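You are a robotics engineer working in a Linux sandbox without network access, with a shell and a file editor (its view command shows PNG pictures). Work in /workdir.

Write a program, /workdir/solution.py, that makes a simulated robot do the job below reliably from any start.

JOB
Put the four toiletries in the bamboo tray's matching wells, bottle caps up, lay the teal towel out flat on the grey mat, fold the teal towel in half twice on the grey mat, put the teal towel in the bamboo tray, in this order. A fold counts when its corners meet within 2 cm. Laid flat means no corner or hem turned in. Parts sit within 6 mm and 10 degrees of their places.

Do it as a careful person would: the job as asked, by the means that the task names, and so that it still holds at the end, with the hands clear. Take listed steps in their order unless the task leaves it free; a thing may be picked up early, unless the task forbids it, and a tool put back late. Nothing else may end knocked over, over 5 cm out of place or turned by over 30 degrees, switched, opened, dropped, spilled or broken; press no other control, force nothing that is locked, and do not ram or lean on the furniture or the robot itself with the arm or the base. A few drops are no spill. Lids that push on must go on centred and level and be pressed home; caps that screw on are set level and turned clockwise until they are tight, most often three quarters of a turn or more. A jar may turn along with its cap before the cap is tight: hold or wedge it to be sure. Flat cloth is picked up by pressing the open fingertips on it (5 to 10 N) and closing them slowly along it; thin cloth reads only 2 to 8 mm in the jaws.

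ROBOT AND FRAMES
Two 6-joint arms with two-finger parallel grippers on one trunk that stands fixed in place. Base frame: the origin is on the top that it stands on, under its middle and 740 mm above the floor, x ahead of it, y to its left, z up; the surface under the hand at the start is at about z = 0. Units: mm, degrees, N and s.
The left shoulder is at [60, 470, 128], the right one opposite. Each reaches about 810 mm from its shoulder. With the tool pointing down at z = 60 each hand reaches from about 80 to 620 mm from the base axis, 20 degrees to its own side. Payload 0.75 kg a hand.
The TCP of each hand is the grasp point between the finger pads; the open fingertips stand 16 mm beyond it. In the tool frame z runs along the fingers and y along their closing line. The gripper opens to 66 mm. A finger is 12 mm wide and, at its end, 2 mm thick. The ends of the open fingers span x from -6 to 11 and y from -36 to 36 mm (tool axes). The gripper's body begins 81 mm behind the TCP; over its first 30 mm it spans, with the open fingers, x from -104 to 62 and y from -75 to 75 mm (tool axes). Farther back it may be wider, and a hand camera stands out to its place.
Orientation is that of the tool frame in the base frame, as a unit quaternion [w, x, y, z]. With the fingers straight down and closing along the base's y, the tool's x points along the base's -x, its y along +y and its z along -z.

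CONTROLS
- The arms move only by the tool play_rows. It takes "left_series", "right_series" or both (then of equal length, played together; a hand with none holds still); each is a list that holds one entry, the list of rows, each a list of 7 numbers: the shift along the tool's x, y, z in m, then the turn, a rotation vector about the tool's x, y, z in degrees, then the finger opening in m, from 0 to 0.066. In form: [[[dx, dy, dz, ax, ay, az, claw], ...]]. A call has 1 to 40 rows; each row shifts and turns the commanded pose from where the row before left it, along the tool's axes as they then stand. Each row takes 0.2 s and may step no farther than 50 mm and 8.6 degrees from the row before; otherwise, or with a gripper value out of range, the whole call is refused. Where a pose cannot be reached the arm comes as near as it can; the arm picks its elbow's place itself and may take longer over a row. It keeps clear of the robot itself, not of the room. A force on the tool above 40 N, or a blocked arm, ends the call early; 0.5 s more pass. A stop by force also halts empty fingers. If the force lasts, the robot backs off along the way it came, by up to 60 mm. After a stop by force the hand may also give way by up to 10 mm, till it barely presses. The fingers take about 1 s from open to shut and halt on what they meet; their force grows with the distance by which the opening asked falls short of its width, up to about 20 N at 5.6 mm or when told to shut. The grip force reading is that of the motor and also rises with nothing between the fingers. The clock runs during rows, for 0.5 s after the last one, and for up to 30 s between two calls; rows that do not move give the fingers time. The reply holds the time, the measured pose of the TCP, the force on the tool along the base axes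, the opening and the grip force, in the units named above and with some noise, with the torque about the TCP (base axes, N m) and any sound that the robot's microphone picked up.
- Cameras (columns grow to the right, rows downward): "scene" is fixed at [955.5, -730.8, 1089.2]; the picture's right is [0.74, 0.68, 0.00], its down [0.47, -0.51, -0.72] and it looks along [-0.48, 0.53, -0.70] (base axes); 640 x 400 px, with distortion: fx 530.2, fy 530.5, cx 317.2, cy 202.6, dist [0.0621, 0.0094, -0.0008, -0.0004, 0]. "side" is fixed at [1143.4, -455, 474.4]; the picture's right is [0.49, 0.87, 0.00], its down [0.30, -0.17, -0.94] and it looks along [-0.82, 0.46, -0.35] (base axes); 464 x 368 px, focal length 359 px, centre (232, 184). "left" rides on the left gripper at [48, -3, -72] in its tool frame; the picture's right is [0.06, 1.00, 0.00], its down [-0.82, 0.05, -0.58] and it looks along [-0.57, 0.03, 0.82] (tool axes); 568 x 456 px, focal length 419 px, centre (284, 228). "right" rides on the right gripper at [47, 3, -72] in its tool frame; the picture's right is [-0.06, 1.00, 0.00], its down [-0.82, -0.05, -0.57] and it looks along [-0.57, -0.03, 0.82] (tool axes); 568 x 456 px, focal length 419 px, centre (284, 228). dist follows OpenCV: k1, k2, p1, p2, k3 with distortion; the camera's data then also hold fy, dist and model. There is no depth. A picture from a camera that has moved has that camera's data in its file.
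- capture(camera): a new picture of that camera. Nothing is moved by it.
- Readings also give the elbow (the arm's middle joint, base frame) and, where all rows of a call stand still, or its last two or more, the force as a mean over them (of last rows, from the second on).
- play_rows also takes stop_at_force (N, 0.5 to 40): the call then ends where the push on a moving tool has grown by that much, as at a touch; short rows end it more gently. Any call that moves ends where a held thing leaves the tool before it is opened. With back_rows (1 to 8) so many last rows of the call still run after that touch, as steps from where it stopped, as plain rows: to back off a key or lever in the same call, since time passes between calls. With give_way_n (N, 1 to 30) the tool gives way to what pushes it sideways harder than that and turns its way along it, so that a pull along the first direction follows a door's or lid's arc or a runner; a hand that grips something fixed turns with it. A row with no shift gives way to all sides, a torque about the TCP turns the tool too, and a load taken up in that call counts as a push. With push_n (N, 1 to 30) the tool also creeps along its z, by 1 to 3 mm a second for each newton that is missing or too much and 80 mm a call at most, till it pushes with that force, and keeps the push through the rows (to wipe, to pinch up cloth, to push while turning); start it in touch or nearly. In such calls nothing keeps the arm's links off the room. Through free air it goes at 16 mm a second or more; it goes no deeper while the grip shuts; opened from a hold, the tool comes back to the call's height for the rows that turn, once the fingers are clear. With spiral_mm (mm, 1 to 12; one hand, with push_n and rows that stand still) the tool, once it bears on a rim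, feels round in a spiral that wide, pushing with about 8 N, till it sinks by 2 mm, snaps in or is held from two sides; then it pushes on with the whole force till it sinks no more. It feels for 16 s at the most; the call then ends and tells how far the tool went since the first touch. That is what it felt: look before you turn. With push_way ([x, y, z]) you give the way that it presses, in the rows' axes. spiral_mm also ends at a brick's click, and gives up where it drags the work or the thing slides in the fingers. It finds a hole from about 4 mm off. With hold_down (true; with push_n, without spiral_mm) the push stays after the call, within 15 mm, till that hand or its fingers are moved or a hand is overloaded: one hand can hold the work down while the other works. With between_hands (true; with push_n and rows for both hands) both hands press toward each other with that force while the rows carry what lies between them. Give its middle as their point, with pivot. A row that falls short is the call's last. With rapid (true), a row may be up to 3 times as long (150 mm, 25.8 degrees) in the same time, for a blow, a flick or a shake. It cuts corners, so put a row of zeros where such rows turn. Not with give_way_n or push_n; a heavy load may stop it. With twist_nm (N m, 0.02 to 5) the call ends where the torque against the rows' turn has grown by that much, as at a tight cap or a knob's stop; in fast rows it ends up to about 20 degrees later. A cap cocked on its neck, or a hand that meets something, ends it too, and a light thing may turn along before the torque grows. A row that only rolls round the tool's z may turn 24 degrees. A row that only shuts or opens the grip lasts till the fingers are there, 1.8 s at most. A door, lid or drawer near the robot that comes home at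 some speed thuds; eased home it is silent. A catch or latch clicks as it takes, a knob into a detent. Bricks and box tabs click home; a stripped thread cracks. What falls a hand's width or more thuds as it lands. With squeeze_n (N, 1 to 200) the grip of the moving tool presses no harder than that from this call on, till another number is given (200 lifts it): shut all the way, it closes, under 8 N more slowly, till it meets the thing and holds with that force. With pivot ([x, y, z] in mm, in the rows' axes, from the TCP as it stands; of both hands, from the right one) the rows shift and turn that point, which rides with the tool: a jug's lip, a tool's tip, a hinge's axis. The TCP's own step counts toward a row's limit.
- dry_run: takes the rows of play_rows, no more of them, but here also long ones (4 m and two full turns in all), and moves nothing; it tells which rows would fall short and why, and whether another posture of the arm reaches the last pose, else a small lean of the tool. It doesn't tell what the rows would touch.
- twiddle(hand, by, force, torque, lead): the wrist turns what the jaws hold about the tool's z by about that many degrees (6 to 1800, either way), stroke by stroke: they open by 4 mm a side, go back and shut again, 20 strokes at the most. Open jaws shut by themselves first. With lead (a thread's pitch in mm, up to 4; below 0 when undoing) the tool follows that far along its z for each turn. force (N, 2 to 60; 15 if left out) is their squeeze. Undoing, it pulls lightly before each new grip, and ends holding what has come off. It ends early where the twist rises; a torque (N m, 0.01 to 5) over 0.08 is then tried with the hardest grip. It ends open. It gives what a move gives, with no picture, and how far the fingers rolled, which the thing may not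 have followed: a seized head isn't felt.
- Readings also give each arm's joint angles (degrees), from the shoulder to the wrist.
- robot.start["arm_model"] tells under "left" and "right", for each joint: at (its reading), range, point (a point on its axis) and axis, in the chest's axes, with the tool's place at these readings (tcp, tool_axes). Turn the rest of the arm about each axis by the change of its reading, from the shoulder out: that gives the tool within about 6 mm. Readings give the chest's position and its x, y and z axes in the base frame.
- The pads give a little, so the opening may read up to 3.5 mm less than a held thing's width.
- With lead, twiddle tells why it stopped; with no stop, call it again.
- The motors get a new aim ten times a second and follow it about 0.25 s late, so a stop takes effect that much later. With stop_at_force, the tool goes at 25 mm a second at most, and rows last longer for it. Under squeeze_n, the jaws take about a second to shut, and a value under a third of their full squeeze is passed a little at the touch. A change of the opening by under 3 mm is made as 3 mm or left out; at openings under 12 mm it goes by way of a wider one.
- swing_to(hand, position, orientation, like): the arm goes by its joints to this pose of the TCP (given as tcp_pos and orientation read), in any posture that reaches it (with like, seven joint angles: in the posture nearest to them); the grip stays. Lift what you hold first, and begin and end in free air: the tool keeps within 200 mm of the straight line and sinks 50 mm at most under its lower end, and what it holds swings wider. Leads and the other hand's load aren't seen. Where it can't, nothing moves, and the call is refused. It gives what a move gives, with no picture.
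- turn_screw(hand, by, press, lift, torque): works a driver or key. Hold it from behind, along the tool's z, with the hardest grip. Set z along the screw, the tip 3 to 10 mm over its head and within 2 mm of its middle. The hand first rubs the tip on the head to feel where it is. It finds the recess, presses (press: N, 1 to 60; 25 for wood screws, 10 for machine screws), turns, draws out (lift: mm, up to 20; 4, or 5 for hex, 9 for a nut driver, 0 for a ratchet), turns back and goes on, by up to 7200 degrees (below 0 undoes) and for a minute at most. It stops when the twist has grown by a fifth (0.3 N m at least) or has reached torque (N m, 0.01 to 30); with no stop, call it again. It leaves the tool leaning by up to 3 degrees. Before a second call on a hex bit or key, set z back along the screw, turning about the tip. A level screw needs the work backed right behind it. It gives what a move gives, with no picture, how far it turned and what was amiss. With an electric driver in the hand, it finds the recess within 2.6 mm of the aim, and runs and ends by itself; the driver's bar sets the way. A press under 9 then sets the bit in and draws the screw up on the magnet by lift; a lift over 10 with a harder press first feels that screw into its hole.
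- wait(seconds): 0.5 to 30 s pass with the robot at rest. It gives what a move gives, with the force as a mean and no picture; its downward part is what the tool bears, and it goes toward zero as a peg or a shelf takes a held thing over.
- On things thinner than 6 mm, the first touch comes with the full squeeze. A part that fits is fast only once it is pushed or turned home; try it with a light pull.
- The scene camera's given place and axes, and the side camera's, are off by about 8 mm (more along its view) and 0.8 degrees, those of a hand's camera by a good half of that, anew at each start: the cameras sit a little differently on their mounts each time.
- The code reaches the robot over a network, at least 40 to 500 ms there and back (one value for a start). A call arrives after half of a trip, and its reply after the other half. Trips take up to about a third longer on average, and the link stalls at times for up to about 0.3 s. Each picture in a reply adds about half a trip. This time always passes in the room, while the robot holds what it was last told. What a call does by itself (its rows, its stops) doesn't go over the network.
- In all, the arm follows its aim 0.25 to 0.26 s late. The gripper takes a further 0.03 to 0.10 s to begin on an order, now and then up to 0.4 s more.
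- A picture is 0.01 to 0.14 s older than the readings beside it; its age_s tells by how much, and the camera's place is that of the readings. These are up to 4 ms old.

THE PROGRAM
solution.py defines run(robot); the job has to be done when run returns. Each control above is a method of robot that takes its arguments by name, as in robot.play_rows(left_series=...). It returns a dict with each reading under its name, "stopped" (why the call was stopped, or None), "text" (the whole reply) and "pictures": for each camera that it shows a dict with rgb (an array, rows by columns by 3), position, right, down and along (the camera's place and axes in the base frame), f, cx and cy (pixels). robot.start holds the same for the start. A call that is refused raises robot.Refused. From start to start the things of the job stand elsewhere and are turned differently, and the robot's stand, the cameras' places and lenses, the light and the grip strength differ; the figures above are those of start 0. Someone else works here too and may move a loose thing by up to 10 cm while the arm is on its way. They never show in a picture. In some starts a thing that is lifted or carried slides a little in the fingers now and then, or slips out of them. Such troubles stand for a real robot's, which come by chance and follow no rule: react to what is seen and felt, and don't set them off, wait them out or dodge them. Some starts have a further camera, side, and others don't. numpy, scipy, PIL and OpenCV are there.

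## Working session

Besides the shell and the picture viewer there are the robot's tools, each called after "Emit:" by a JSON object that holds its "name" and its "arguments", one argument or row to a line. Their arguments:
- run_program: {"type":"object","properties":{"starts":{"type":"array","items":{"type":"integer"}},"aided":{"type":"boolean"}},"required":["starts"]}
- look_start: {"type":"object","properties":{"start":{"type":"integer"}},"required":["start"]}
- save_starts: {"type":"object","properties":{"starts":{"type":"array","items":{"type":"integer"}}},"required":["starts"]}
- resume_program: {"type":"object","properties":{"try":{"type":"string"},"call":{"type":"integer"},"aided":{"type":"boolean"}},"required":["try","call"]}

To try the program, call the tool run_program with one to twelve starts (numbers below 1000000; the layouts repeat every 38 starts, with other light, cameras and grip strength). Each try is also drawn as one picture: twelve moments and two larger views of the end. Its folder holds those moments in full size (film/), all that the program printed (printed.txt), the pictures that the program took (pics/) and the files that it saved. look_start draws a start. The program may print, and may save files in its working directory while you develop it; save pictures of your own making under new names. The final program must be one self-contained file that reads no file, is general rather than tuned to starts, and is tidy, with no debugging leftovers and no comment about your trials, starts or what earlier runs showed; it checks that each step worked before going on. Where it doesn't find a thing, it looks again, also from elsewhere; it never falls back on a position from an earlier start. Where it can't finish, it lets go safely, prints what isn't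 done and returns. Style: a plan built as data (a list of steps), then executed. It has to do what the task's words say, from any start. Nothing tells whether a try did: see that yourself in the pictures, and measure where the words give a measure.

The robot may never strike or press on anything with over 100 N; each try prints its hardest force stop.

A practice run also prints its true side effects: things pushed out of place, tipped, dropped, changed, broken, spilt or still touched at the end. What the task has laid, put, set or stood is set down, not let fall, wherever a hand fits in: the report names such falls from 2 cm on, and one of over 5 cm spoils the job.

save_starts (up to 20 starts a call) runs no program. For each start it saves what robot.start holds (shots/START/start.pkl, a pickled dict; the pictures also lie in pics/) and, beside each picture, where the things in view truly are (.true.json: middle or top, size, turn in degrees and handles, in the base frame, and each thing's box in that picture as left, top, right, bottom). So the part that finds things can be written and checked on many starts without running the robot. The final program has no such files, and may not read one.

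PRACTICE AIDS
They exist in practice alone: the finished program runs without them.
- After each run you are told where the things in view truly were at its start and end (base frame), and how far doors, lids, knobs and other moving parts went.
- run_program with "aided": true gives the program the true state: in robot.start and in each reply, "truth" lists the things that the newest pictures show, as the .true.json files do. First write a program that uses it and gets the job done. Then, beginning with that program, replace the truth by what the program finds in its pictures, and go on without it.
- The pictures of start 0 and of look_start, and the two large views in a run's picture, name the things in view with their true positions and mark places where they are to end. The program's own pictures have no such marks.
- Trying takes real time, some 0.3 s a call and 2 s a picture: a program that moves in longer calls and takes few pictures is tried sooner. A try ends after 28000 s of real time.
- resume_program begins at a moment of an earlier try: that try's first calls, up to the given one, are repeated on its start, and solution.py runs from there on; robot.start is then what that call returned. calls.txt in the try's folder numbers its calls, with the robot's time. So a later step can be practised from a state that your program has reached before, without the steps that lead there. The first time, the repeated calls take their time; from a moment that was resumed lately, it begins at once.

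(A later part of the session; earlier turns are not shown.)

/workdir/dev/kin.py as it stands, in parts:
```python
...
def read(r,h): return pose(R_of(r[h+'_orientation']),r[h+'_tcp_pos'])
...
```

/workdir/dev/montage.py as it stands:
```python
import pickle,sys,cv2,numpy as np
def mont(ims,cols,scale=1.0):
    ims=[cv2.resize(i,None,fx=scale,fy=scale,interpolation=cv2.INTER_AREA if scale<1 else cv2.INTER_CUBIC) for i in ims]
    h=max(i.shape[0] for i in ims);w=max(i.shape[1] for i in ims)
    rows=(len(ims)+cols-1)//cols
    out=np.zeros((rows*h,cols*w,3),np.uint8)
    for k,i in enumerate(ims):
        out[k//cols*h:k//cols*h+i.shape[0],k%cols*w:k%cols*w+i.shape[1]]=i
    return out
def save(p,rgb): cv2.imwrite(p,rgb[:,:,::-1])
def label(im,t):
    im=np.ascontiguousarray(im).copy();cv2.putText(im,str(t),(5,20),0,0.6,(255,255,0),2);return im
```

View /workdir/view/b.png

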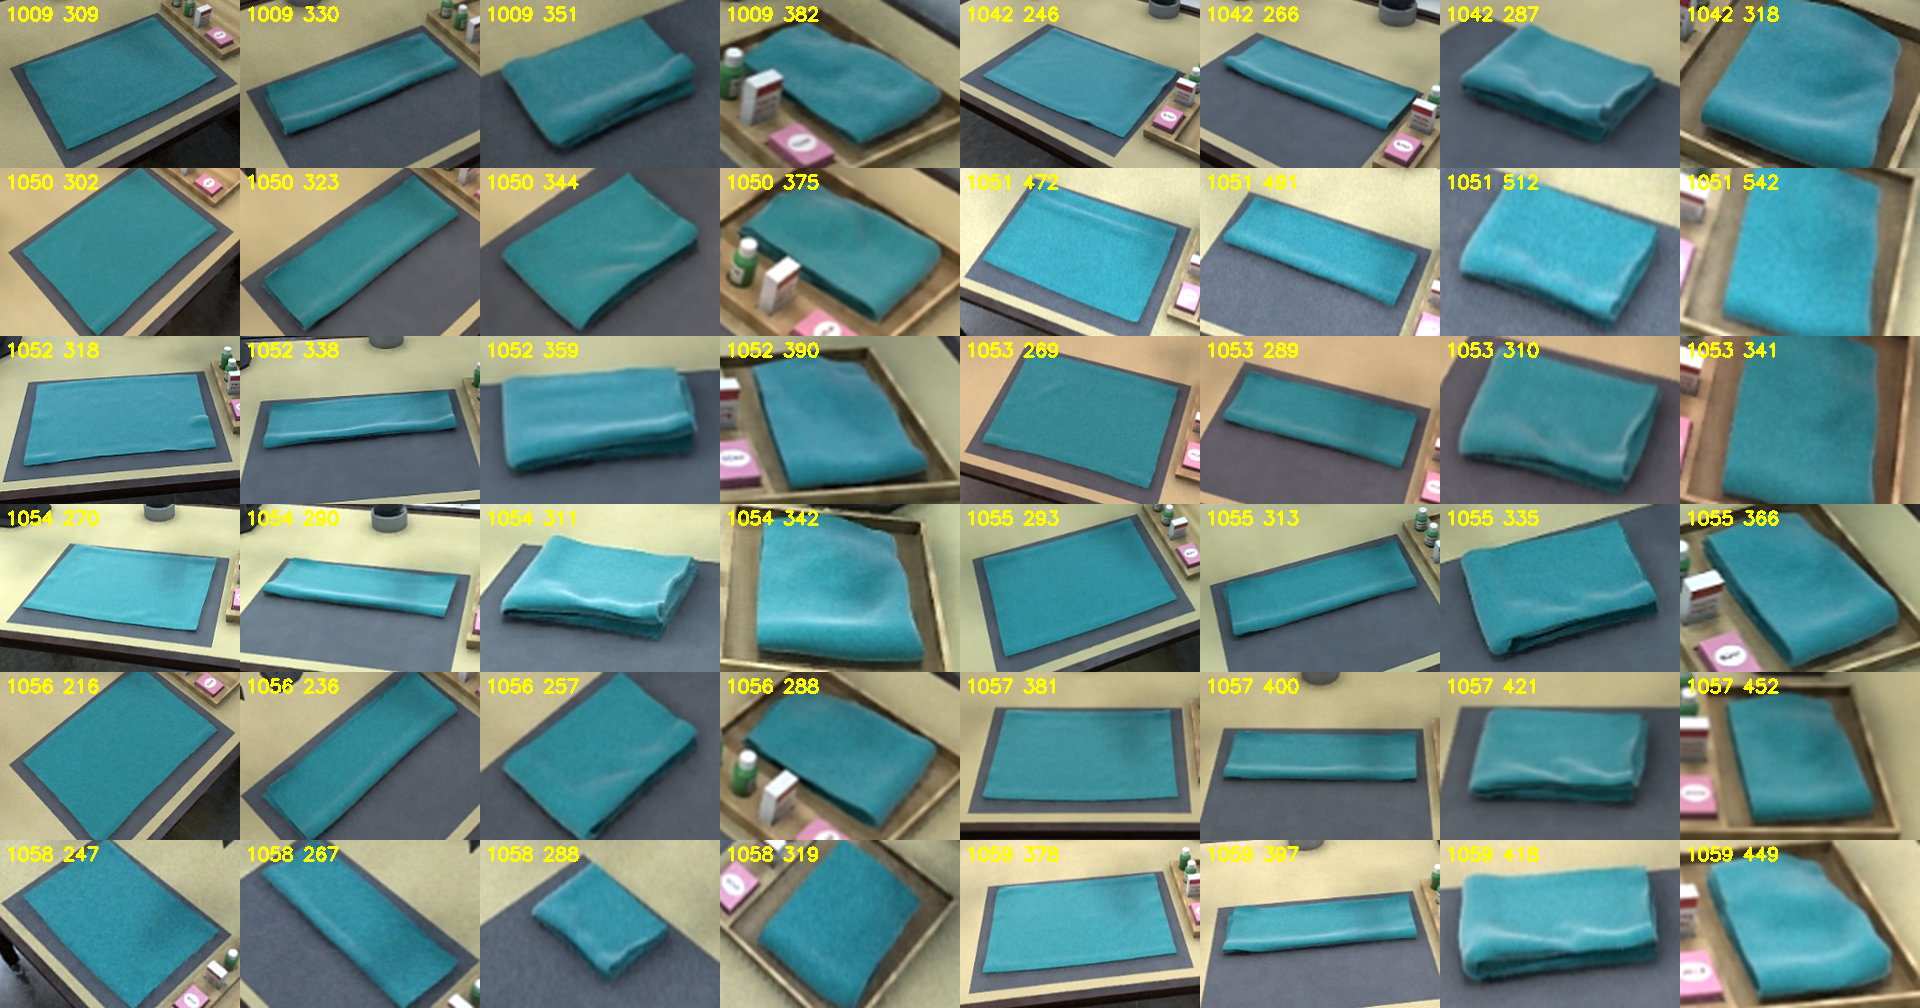

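```bash
cd /workdir; cat dev/folds.py dev/packs.py dev/final_corners.py; grep -h "DONE fold the towel in half again" -B3 runs/039*/dbg.txt | grep "look" | cut -c1-140; ls runs/046_start1054/pics | grep png | tail -22 | tr '\n' ' '
```

```text
import sys,re
import numpy as np
def own(l): return np.array(eval(l.split('own ')[1].split(' seen')[0]))
for run in sys.argv[1:]:
    L=open(run+'/dbg.txt').read().split('\n')
    for i,l in enumerate(L):
        if '] held [[' not in l or not re.search(r'\]\] \[',l): continue
        back=next(x for x in L[i::-1] if '] pinch' in x); two='left' in back
        gap=next(x for x in L[i::-1] if '] gaps' in x).split('gaps ')[1]
        j=next((k for k in range(i,len(L)) if '] look' in L[k]),None)
        if j is None: continue
        C=own(L[j]); C=C[np.argsort(C[:,2])]; nxt=next((x for x in L[j:] if 'DONE' in x or 'BACK' in x or 'pinch' in x),''); ob=L[j+1].split('oblong? ')[-1] if 'oblong' in L[j+1] else ''
        if two:
            a=C[C[:,1]>C[:,1].mean()]; b=C[C[:,1]<=C[:,1].mean()]; e=[(p[-1]-p[0])[:2].tolist() for p in (a,b)]
            print(run[5:],L[j].split()[0][1:],'F1',gap,e,nxt.split()[2] if nxt else '',ob[:75])
        else:
            d=np.linalg.norm(C[:,None,:2]-C[None,:,:2],axis=2)
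            print(run[5:],L[j].split()[0][1:],'F2',gap,(C[1:,:2]-C[0,:2]).tolist(),round(d.max()),nxt.split()[2] if nxt else '',ob[:75])
import sys,re; sys.path.insert(0,'/workdir/dev')
import numpy as np, pickle
for run in sys.argv[1:]:
    L=open(run+'/dbg.txt').read().split('\n'); tray=pickle.load(open(run+'/cal.pkl','rb'))['tray']
    for i,l in enumerate(L):
        m=re.match(r'\[(\d+) \d+s\] pinch left (\[[^\]]* 7\.\]) .* (\d+)$',l)
        if m and 'right' not in l:
            rest=L[i:i+18]; gap=next((x for x in rest if 'gaps' in x),'?').split()[-1]
            k=next((j for j,x in enumerate(rest) if 'FAILED' in x or '] held' in x),None)
            if 'FAILED' in rest[k]: print(run[9:],m[1],m[3],'gap',gap,rest[k]); continue
            held=np.array(eval(rest[k].split('held ')[1])); j=next(j for j in range(i+k,len(L)) if '] look' in L[j]); lk=L[j]; own=np.array(eval(lk.split('own ')[1].split(' seen')[0]))
            o=np.r_[tray[:2].round().astype(int)+[0,31],0]
            d=np.linalg.norm(own[:,None,:2]-own[None,:,:2],axis=2)
            prev=next(x for x in L[i::-1] if 'DONE' in x); 
            print(run[9:],m[1],m[3],'gap',gap,'before',max(eval(prev.split('pairs ')[1])),'end',(own-o)[np.argsort(own[:,2])].tolist(),'max',round(d.max()),'|',lk.split(']')[0][1:].split()[0],L[j+1].split('] ',1)[1][:90])
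import numpy as np
np.set_printoptions(precision=1,suppress=True,linewidth=200)
D={62:[[294,276,9],[292,282,14],[293,277,19],[297,274,25]],64:[[302,275,28],[295,284,18],[298,279,14],[302,278,9]],65:[[293,370,9],[292,370,15],[292,373,22],[306,369,34]],66:[[240,375,9],[236,374,14],[242,371,21],[250,372,31]],
67:[[294,276,19],[303,272,28],[298,275,9],[297,273,14]],68:[[291,274,9],[295,272,14],[291,282,20],[300,271,30]],70:[[295,377,19],[306,370,27],[296,372,9],[299,371,15]],71:[[292,376,20],[301,369,23],[294,371,9],[295,372,15]],72:[[295,318,20],[304,314,26],[292,319,9],[295,316,14]],
1026:[[244,319,9],[241,323,14],[246,316,20],[251,313,29]],1027:[[244,321,15],[240,322,9],[253,317,29],[241,326,20]],1028:[[251,321,15],[251,321,9],[256,315,27],[245,333,19]],1029:[[256,319,14],[261,322,9],[259,319,28],[248,323,19]],
1030:[[293,278,19],[301,272,26],[294,274,9],[298,274,15]],1031:[[289,274,9],[293,280,16],[292,273,19],[302,266,31]],1032:[[292,275,9],[296,278,15],[295,282,21],[302,272,32]],1033:[[247,371,15],[246,373,9],[256,368,29],[242,378,19]],
1034:[[288,273,9],[291,272,14],[292,272,21],[300,268,29]],1035:[[248,321,20],[253,316,28],[248,322,9],[249,322,15]],1036:[[252,323,27],[247,331,20],[249,333,14],[249,334,9]],1037:[[302,270,27],[305,269,36],[299,275,9],[297,272,17]]}
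R=[]
for k,C in D.items():
    C=np.array(C,float); C=C[np.argsort(C[:,2])]; R.append((C[1:,:2]-C[0,:2]).ravel()); print(k,R[-1],np.linalg.norm(C[:,None,:2]-C[None,:,:2],axis=2).max().round(1))
R=np.array(R); print(R.mean(0),R.std(0))
302_scene.png 303_left.png 309_scene.png 311_scene.png 312_left.png 313_right.png 315_left.png 317_left.png 318_scene.png 320_scene.png 321_left.png 322_right.png 340_scene.png 342_scene.png 343_left.png 344_right.png 346_left.png 348_left.png 350_left.png 352_left.png 354_left.png 356_left.png 
```

```bash
cd /workdir; python3 - <<'EOF'
import sys,glob; sys.path.insert(0,'dev')
import cv2,numpy as np
from montage import mont,save,label
ims=[]
for r,n in [(1054,345),(1056,291),(1050,378),(1059,452),(1058,322),(1042,321)]:
    F=sorted(glob.glob(f'runs/046_start{r}/pics/*_left.png')); f=min(F,key=lambda f:abs(int(f.split('/')[-1][:3])-n-1))
    im=cv2.imread(f)[...,::-1]; im=np.clip(im*1.4,0,255).astype(np.uint8)
    ims.append(label(np.ascontiguousarray(im),f'{r} {f[-12:]}'))
save('/workdir/view/b.png',mont(ims,3,1.0))
EOF
```

```text
(no output)
```

View /workdir/view/b.png

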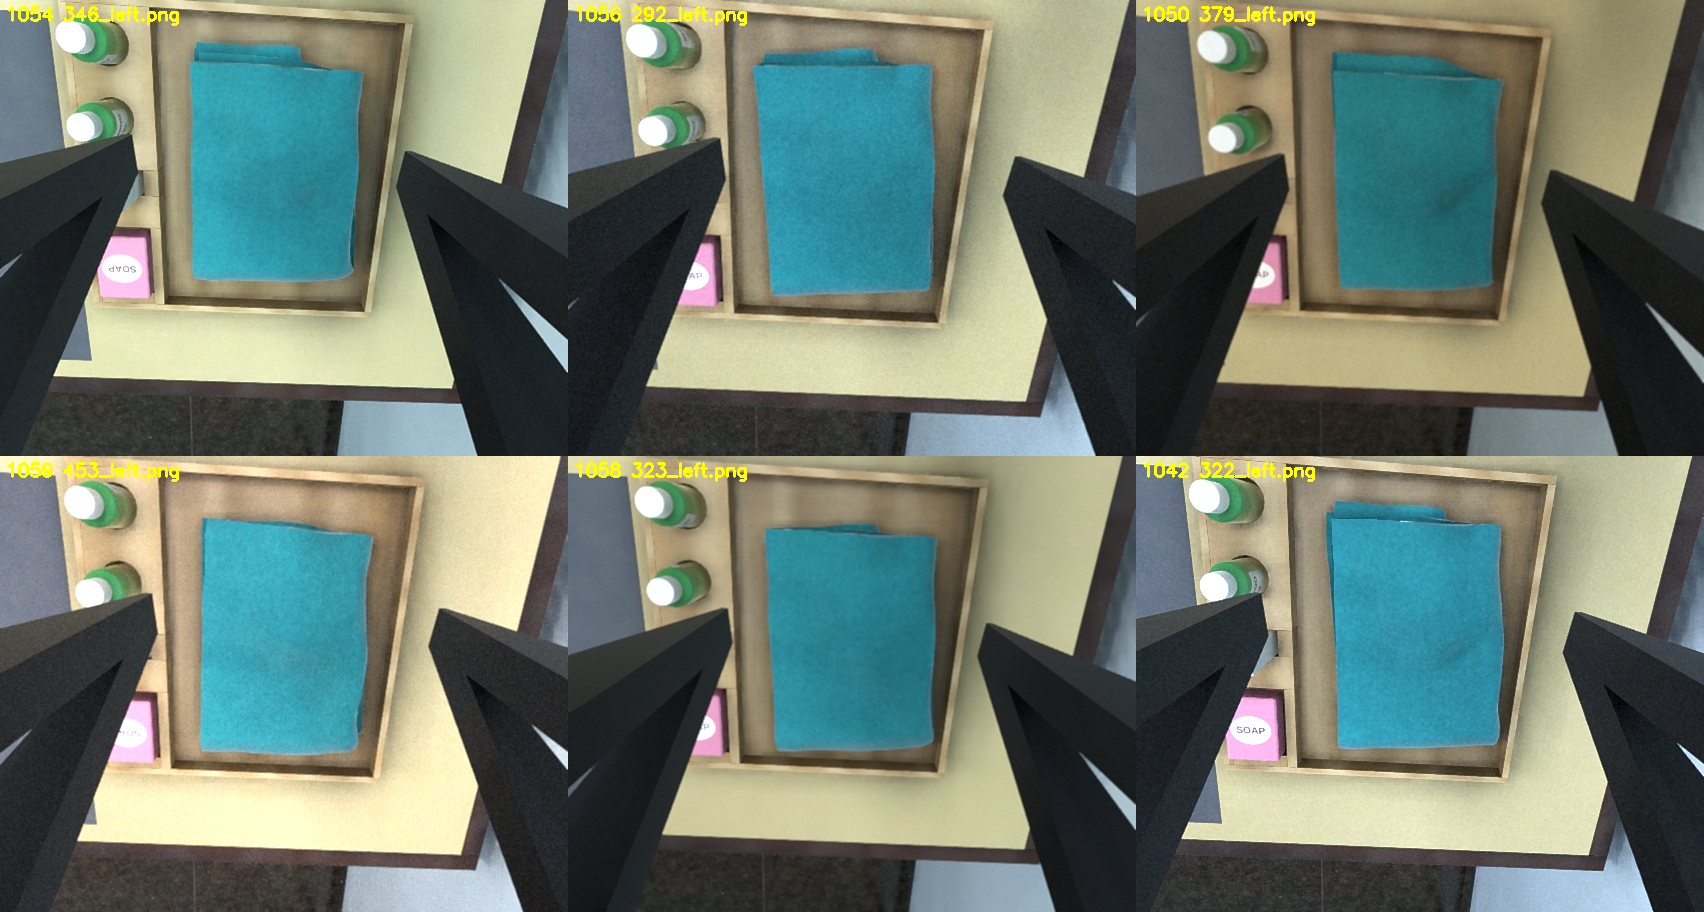

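```bash
cd /workdir; python3 - <<'EOF'
import glob,re,numpy as np
for f in sorted(glob.glob('runs/03[3-9]*/dbg.txt')+glob.glob('runs/040*/dbg.txt')):
    L=open(f).read().split('\n'); out=[]
    for key in ('DONE fold the towel in half again','DONE put the towel in the tray'):
        idx=[i for i,l in enumerate(L) if key in l]
        if not idx: continue
        l=next((x for x in L[idx[-1]::-1] if '] look' in x and 'own ' in x),None)
        if not l: continue
        C=np.array(eval(l.split('own ')[1].split(' seen')[0]),float)
        d=np.linalg.norm(C[:,None,:2]-C[None,:,:2],axis=2).max(); d3=np.linalg.norm(C[:,None]-C[None],axis=2).max()
        out.append(f"z {C[:,2].astype(int).tolist()} planar {d:.0f} 3d {d3:.0f} top {l.split('top ')[1].split()[0]}")
    if out: print(f[5:-8],' || '.join(out))
EOF
```

```text
033_start1 z [9, 3, 21, 15] planar 6 3d 19 top 42.0 || z [15, 9, 27, 21] planar 6 3d 19 top 43.0
033_start13 z [9, 3, 23, 17] planar 9 3d 21 top 39.0 || z [15, 9, 27, 21] planar 11 3d 18 top 46.0
033_start15 z [32, 6, 3, 3] planar 21 3d 32 top 37.0
033_start17 z [3, 9, 16, 23] planar 9 3d 22 top 38.0 || z [9, 9, 15, 22] planar 28 3d 28 top 49.0
033_start2 z [9, 3, 24, 20] planar 7 3d 21 top 39.0
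033_start24 z [3, 9, 12, 24] planar 19 3d 24 top 36.0
033_start25 z [3, 10, 16, 28] planar 6 3d 26 top 42.0
033_start33 z [28, 13, 8, 3] planar 6 3d 25 top 41.0
033_start40 z [15, 22, 3, 11] planar 7 3d 20 top 37.0
033_start44 z [18, 24, 4, 12] planar 8 3d 22 top 37.0
033_start47 z [27, 13, 8, 3] planar 7 3d 24 top 41.0
033_start6 z [16, 22, 3, 11] planar 7 3d 20 top 40.0 || z [22, 28, 10, 16] planar 12 3d 19 top 39.0
034_start20 z [3, 9, 14, 26] planar 13 3d 23 top 37.0
034_start26 z [14, 23, 3, 9] planar 6 3d 21 top 39.0
034_start28 z [5, 12, 18, 31] planar 13 3d 29 top 44.0
034_start3 z [3, 9, 15, 26] planar 5 3d 23 top 35.0
034_start30 z [3, 10, 15, 31] planar 9 3d 29 top 42.0
034_start9 z [14, 21, 3, 10] planar 7 3d 19 top 36.0
035_start50 z [6, 3, 26, 13] planar 19 3d 27 top 42.0 || z [9, 9, 21, 14] planar 28 3d 31 top 44.0
035_start52 z [11, 3, 27, 21] planar 26 3d 30 top 45.0
035_start53 z [4, 9, 16, 26] planar 6 3d 23 top 36.0
035_start54 z [13, 21, 3, 10] planar 9 3d 19 top 40.0
035_start55 z [3, 9, 14, 26] planar 8 3d 24 top 39.0 || z [9, 14, 19, 31] planar 11 3d 23 top 41.0
035_start56 z [10, 3, 23, 18] planar 12 3d 22 top 41.0
035_start57 z [16, 22, 3, 13] planar 9 3d 20 top 35.0
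035_start58 z [3, 10, 19, 29] planar 11 3d 28 top 37.0
035_start59 z [3, 9, 15, 21] planar 10 3d 20 top 40.0
035_start60 z [3, 9, 16, 26] planar 7 3d 24 top 38.0 || z [9, 15, 21, 30] planar 11 3d 24 top 41.0
035_start61 z [9, 3, 25, 21] planar 22 3d 31 top 45.0
039_start62 z [3, 9, 15, 21] planar 4 3d 18 top 41.0 || z [9, 14, 19, 25] planar 9 3d 16 top 42.0
039_start63 z [9, 3, 22, 17] planar 17 3d 20 top 40.0
039_start64 z [24, 13, 9, 3] planar 10 3d 22 top 40.0 || z [28, 18, 14, 9] planar 11 3d 19 top 44.0
039_start65 z [3, 9, 15, 31] planar 8 3d 29 top 40.0
039_start66 z [3, 9, 15, 26] planar 6 3d 23 top 42.0 || z [9, 14, 21, 31] planar 14 3d 24 top 43.0
039_start67 z [14, 24, 3, 9] planar 8 3d 21 top 39.0 || z [19, 28, 9, 14] planar 10 3d 20 top 42.0
039_start68 z [3, 9, 17, 26] planar 14 3d 23 top 37.0 || z [9, 14, 20, 30] planar 14 3d 23 top 41.0
039_start69 z [9, 3, 21, 17] planar 10 3d 18 top 39.0 || z [12, 9, 26, 21] planar 17 3d 21 top 45.0
039_start70 z [16, 23, 3, 11] planar 9 3d 21 top 37.0 || z [19, 27, 9, 15] planar 13 3d 21 top 40.0
039_start71 z [14, 21, 3, 9] planar 8 3d 18 top 38.0 || z [20, 23, 9, 15] planar 11 3d 16 top 41.0
039_start72 z [16, 24, 4, 10] planar 8 3d 21 top 41.0 || z [20, 26, 9, 14] planar 13 3d 21 top 41.0
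```

```bash
cd /workdir; for r in 046_start1009 046_start1050 042_start1040; do echo $r; awk '{printf "%s %s %s | ", $1,$2,substr($4,1,4)} NR%12==0{print ""}' runs/$r/calls.txt | sed -n 3,13p; done; cat dev/allpics.py; grep -h "did not close on the" -B4 runs/0[23]*/dbg.txt runs/04*/dbg.txt | cut -c1-160 | tail -70
```

```text
046_start1009
25 28.9 capt | 26 33.6 play | 27 37.5 play | 28 37.7 capt | 29 39.9 play | 30 40.0 capt | 31 42.0 play | 32 42.2 capt | 33 44.6 play | 34 44.8 capt | 35 47.6 play | 36 47.8 capt | 
37 53.7 play | 38 53.8 capt | 39 55.5 play | 40 57.6 play | 41 59.0 play | 42 60.7 play | 43 63.7 play | 44 63.9 capt | 45 65.7 play | 46 65.9 capt | 47 67.5 play | 48 68.8 play | 
49 70.1 play | 50 71.8 play | 51 72.0 capt | 52 73.6 play | 53 74.9 play | 54 76.8 play | 55 78.1 play | 56 78.2 capt | 57 81.7 play | 58 81.9 capt | 59 84.5 play | 60 86.2 play | 
61 87.9 play | 62 90.0 play | 63 91.5 play | 64 93.8 play | 65 95.3 play | 66 98.2 play | 67 98.4 capt | 68 100.6 play | 69 100.8 capt | 70 102.8 play | 71 102.9 capt | 72 105.3 play | 
73 105.5 capt | 74 108.3 play | 75 108.5 capt | 76 113.2 play | 77 113.4 capt | 78 115.6 play | 79 117.1 play | 80 118.6 play | 81 120.5 play | 82 123.0 play | 83 123.2 capt | 84 125.0 play | 
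85 125.2 capt | 86 126.8 play | 87 128.1 play | 88 129.4 play | 89 131.1 play | 90 131.3 capt | 91 132.7 play | 92 134.2 play | 93 136.2 play | 94 137.3 play | 95 137.5 capt | 96 140.7 play | 
97 140.8 capt | 98 142.5 play | 99 144.8 play | 100 146.0 play | 101 147.8 play | 102 152.5 play | 103 152.6 capt | 104 154.3 play | 105 154.5 capt | 106 156.1 play | 107 157.4 play | 108 158.7 play | 
109 160.4 play | 110 160.6 capt | 111 162.2 play | 112 163.7 play | 113 165.6 play | 114 166.9 play | 115 167.0 capt | 116 171.7 play | 117 171.8 capt | 118 173.8 play | 119 176.2 play | 120 177.8 play | 
121 180.1 play | 122 184.2 play | 123 184.4 capt | 124 186.1 play | 125 186.2 capt | 126 187.8 play | 127 189.1 play | 128 190.4 play | 129 192.2 play | 130 192.3 capt | 131 193.9 play | 132 195.4 play | 
133 197.3 play | 134 198.6 play | 135 198.8 capt | 136 199.1 capt | 137 206.0 play | 138 206.2 capt | 139 206.4 capt | 140 206.7 capt | 141 212.8 play | 142 214.1 play | 143 216.1 play | 144 218.8 play | 
145 219.9 play | 146 221.2 play | 147 227.0 play | 148 228.9 play | 149 230.1 wait | 150 237.4 play | 151 238.9 play | 152 241.1 play | 153 241.2 capt | 154 244.3 play | 155 244.5 capt | 156 244.8 capt | 
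046_start1050
25 28.6 capt | 26 33.3 play | 27 37.2 play | 28 37.4 capt | 29 39.6 play | 30 39.9 capt | 31 41.9 play | 32 42.1 capt | 33 44.5 play | 34 44.7 capt | 35 47.5 play | 36 47.7 capt | 
37 53.2 play | 38 53.4 capt | 39 55.6 play | 40 57.3 play | 41 58.8 play | 42 60.9 play | 43 62.4 play | 44 64.5 play | 45 66.0 play | 46 69.5 play | 47 69.7 capt | 48 71.9 play | 
49 72.0 capt | 50 74.0 play | 51 74.2 capt | 52 76.6 play | 53 76.8 capt | 54 79.6 play | 55 79.7 capt | 56 85.6 play | 57 85.8 capt | 58 88.1 play | 59 89.6 play | 60 91.3 play | 
61 93.0 play | 62 96.7 play | 63 96.9 capt | 64 98.6 play | 65 98.8 capt | 66 100.4 play | 67 101.7 play | 68 103.0 play | 69 104.7 play | 70 104.9 capt | 71 106.3 play | 72 107.8 play | 
73 109.9 play | 74 111.0 play | 75 111.1 capt | 76 113.9 play | 77 114.1 capt | 78 115.7 play | 79 118.0 play | 80 119.5 play | 81 121.7 play | 82 125.6 play | 83 125.7 capt | 84 127.5 play | 
85 127.7 capt | 86 129.3 play | 87 130.6 play | 88 131.9 play | 89 133.6 play | 90 133.8 capt | 91 135.4 play | 92 136.9 play | 93 138.8 play | 94 140.1 play | 95 140.3 capt | 96 143.8 play | 
97 144.0 capt | 98 145.6 play | 99 147.8 play | 100 149.2 play | 101 151.4 play | 102 155.4 play | 103 155.5 capt | 104 157.2 play | 105 157.3 capt | 106 159.0 play | 107 160.3 play | 108 161.6 play | 
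109 163.3 play | 110 163.5 capt | 111 165.5 play | 112 165.8 capt | 113 167.4 play | 114 167.6 capt | 115 169.2 play | 116 170.5 play | 117 171.8 play | 118 173.5 play | 119 173.7 capt | 120 175.2 play | 
121 176.5 play | 122 178.4 play | 123 179.5 play | 124 179.7 capt | 125 185.2 play | 126 185.4 capt | 127 187.7 play | 128 189.8 play | 129 191.3 play | 130 192.8 play | 131 199.0 play | 132 199.2 capt | 
133 200.8 play | 134 202.3 play | 135 203.8 play | 136 205.7 play | 137 206.8 play | 138 208.8 play | 139 209.0 capt | 140 210.6 play | 141 212.7 play | 142 214.2 play | 143 216.2 play | 144 220.0 play | 
145 220.2 capt | 146 221.8 play | 147 222.0 capt | 148 223.6 play | 149 224.9 play | 150 226.2 play | 151 227.9 play | 152 228.1 capt | 153 229.8 play | 154 231.2 play | 155 233.1 play | 156 234.2 play | 
042_start1040
25 44.5 capt | 26 47.0 play | 27 47.4 capt | 28 49.8 play | 29 50.2 capt | 30 53.0 play | 31 53.4 capt | 32 56.5 play | 33 56.9 capt | 34 63.1 play | 35 63.5 capt | 36 66.5 play | 
37 68.2 play | 38 69.9 play | 39 72.0 play | 40 73.7 play | 41 76.2 play | 42 78.6 play | 43 83.0 play | 44 83.4 capt | 45 86.0 play | 46 86.4 capt | 47 88.8 play | 48 89.2 capt | 
49 91.9 play | 50 92.3 capt | 51 95.4 play | 52 95.8 capt | 53 102.2 play | 54 102.7 capt | 55 105.2 play | 56 106.9 play | 57 108.7 play | 58 110.4 play | 59 114.8 play | 60 115.2 capt | 
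61 117.2 play | 62 117.6 capt | 63 119.6 play | 64 121.1 play | 65 122.6 play | 66 124.5 play | 67 124.9 capt | 68 126.7 play | 69 129.7 play | 70 132.0 play | 71 133.7 play | 72 134.1 capt | 
73 138.8 play | 74 139.2 capt | 75 141.2 play | 76 143.5 play | 77 145.2 play | 78 147.1 play | 79 151.1 play | 80 151.5 capt | 81 153.7 play | 82 154.1 capt | 83 156.4 play | 84 157.9 play | 
85 159.4 play | 86 161.3 play | 87 161.8 capt | 88 164.1 play | 89 166.0 play | 90 168.1 play | 91 170.1 play | 92 170.5 capt | 93 174.2 play | 94 174.6 capt | 95 176.7 play | 96 179.0 play | 
97 181.0 play | 98 183.4 play | 99 188.2 play | 100 188.6 capt | 101 190.8 play | 102 191.2 capt | 103 193.2 play | 104 194.8 play | 105 196.3 play | 106 198.2 play | 107 198.6 capt | 108 200.5 play | 
109 203.1 play | 110 205.2 play | 111 207.6 play | 112 208.0 capt | 113 211.8 play | 114 212.2 capt | 115 214.1 play | 116 216.7 play | 117 218.4 play | 118 220.6 play | 119 225.2 play | 120 225.6 capt | 
121 227.8 play | 122 228.2 capt | 123 230.2 play | 124 231.7 play | 125 233.2 play | 126 235.2 play | 127 235.6 capt | 128 237.5 play | 129 240.1 play | 130 242.3 play | 131 244.2 play | 132 244.6 capt | 
133 245.3 capt | 134 247.9 play | 135 248.3 capt | 136 248.9 capt | 137 249.5 capt | 138 255.0 play | 139 256.5 play | 140 258.4 play | 141 259.8 play | 142 262.3 play | 143 264.0 play | 144 265.6 play | 
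145 267.4 play | 146 269.8 play | 147 270.2 capt | 148 273.4 play | 149 273.7 capt | 150 274.4 capt | 151 275.0 capt | 152 281.8 play | 153 283.3 play | 154 285.0 play | 155 286.3 play | 156 288.2 play | 
import sys; sys.path.insert(0,'/workdir/dev')
from off import *
L=readlog('runs/'+sys.argv[1]); ims=[]
for i,(n,kw,d) in enumerate(L):
    if n=='capture' and kw['camera'] in sys.argv[2].split(',') and i>=int(sys.argv[3] if len(sys.argv)>3 else 0):
        im=np.asarray(d['pictures'][kw['camera']]['rgb']); im=np.clip(im*1.3,0,255).astype(np.uint8)
        ims.append(label(cv2.resize(im,(448,280)),f'{i}'))
save('view/b.png',mont(ims[:20],4,1.0))
[33 42s] choose into_well soap [590.6 203.7  10.9] [ 0.1 -0.  -1. ] -73
[35 47s] close soap [-0.5 -0.2  0.2] 1.0
[38 52s] at [0.  0.5 0.3]
[39 55s] grip 0.0 47.42
[39 55s] FAILED the fingers did not close on the soap
--
[33 42s] choose into_well soap [540.9 220.7  11.1] [-0.  0. -1.] -81
[35 47s] close soap [0.2 0.1 0.4] 1.0
[38 52s] at [-0.4 -1.   0.6]
[39 55s] grip 0.0 46.01
[39 55s] FAILED the fingers did not close on the soap
--
[33 43s] choose into_well soap [590.2 203.7  11.5] [ 0.1 -0.  -1. ] -73
[35 49s] close soap [-0.7 -0.3 -0.3] 1.0
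[38 54s] at [-0.1 -1.   4.1]
[39 55s] grip 0.0 47.42
[39 55s] FAILED the fingers did not close on the soap
--
[33 54s] choose into_well soap [587.8 203.4  11.2] [ 0.1 -0.  -1. ] -73
[35 60s] close soap [ 0.5 -0.1 -0.1] 1.0
[38 66s] at [-0.9  0.7 -2.1]
[39 69s] grip 0.0 47.42
[39 69s] FAILED the fingers did not close on the soap
--
[33 49s] choose into_well soap [495.9 203.8  11. ] [-0.  0. -1.] -79
[35 57s] close soap [-0.3 -0.6  1. ] 1.0
[38 63s] at [ 1.7 -2.   9.2]
[39 65s] grip 0.0 46.01
[39 65s] FAILED the fingers did not close on the soap
--
[321 596s] choose worked_free shampoo [497.6 414.5  24. ] [-0.4  0.6 -0.7] 35
[323 612s] close shampoo [-0.4  0.4 -0.4] 0.86
[326 617s] at [ 0.2  0.8 -0.2]
[327 620s] grip 0.0 30.59
[327 620s] FAILED the fingers did not close on the shampoo
--
[145 228s] choose worked_free shampoo [488.7 387.3  23.8] [-0.4 -0.6 -0.7] 33
[147 244s] close shampoo [0.2 0.1 0.3] 0.88
[150 249s] at [-0.5 -0.9  0.9]
[151 250s] grip 0.0 30.18
[151 250s] FAILED the fingers did not close on the shampoo
--
[242 406s] choose worked_free shampoo [490.2 387.7  24.3] [-0.4 -0.6 -0.7] 31
[244 422s] close shampoo [ 0.4 -0.  -0.8] 0.9
[247 426s] at [ 0.7  1.  -0.2]
[248 428s] grip 23.2 30.43
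[248 428s] FAILED the fingers did not close on the shampoo
```

```bash
cd /workdir; ls runs/046_start1009/pics | grep png | sed -n 24,45p | tr '\n' ' '; echo; ls runs/046_start1050/pics | grep png | sed -n 24,60p | tr '\n' ' '; grep -l "did not close on the soap" runs/*/printed.txt runs/*/dbg.txt
```

```text
036_left.png 038_left.png 040_left.png 043_left.png 046_left.png 053_left.png 056_left.png 062_left.png 068_left.png 070_left.png 082_left.png 085_left.png 087_left.png 089_left.png 092_left.png 094_left.png 102_left.png 104_left.png 110_left.png 115_left.png 118_left.png 125_left.png 
036_left.png 038_left.png 040_left.png 043_left.png 046_left.png 058_left.png 060_left.png 062_left.png 065_left.png 067_left.png 070_left.png 078_left.png 080_left.png 086_left.png 092_left.png 094_left.png 102_left.png 104_left.png 110_left.png 115_left.png 118_left.png 125_left.png 127_left.png 133_left.png 135_left.png 137_left.png 143_left.png 149_left.png 151_left.png 158_left.png 166_left.png 173_left.png 175_left.png 181_left.png 186_left.png 187_scene.png 189_scene.png runs/033_start24/printed.txt
runs/039_start62/printed.txt
runs/039_start71/printed.txt
runs/041_start1026/printed.txt
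runs/042_start1040/printed.txt
runs/046_start1009/printed.txt
runs/046_start1050/printed.txt
runs/024_start24/dbg.txt
runs/024_start47/dbg.txt
runs/033_start24/dbg.txt
runs/039_start62/dbg.txt
runs/039_start71/dbg.txt
```

```bash
cd /workdir; python3 - <<'EOF'
import sys,glob; sys.path.insert(0,'dev')
import cv2,numpy as np
from montage import mont,save,label
ims=[]
for r,ns in [(1009,(38,70,85,94)),(1050,(38,46,60,70))]:
  for n in ns:
    f=f'runs/046_start{r}/pics/{n:03d}_left.png'
    im=cv2.imread(f)[...,::-1]; im=np.clip(im*1.3,0,255).astype(np.uint8)
    ims.append(label(cv2.resize(np.ascontiguousarray(im),None,fx=0.75,fy=0.75),f'{r} {n}'))
save('/workdir/view/b.png',mont(ims,4,1.0))
EOF
for r in 033_start24 039_start62 039_start71; do echo $r; grep -m1 -A9 "did not close on the soap" runs/$r/dbg.txt | grep "found\|cand soap" | cut -c1-200; grep -m1 "found" runs/$r/dbg.txt | cut -c1-200; done
```

```text
033_start24
[52 73s]   cand soap False [567.  151.1  11.1] 1.0 0.94
[52 73s] found shampoo [580. 332.  40.] 1.0 False shampoo [565. 432.  39.] 1.0 False soap [567. 151.  11.] 1.0 False toothpaste [433. 537.  38.] 1.0 False
[33 43s] found shampoo [565. 432.  39.] 1.0 False shampoo [580. 332.  40.] 1.0 False soap [590. 204.  12.] 1.0 False toothpaste [433. 537.  38.] 1.0 False
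039_start62
[52 90s]   cand soap False [563.6 149.7  11.7] 1.0 0.98
[33 54s] found shampoo [563. 431.  39.] 1.0 False shampoo [578. 332.  39.] 1.0 False soap [588. 203.  11.] 1.0 False toothpaste [431. 537.  38.] 1.0 False
039_start71
[52 85s]   cand soap False [532.7 230.7  12. ] 1.0 0.97
[52 85s]   cand soap False [532.7 230.7  12. ] 1.0 0.97
[33 49s] found shampoo [614. 277.  39.] 1.0 False shampoo [592. 531.  39.] 1.0 False soap [496. 204.  11.] 1.0 False toothpaste [577. 602.  38.] 1.0 False
```

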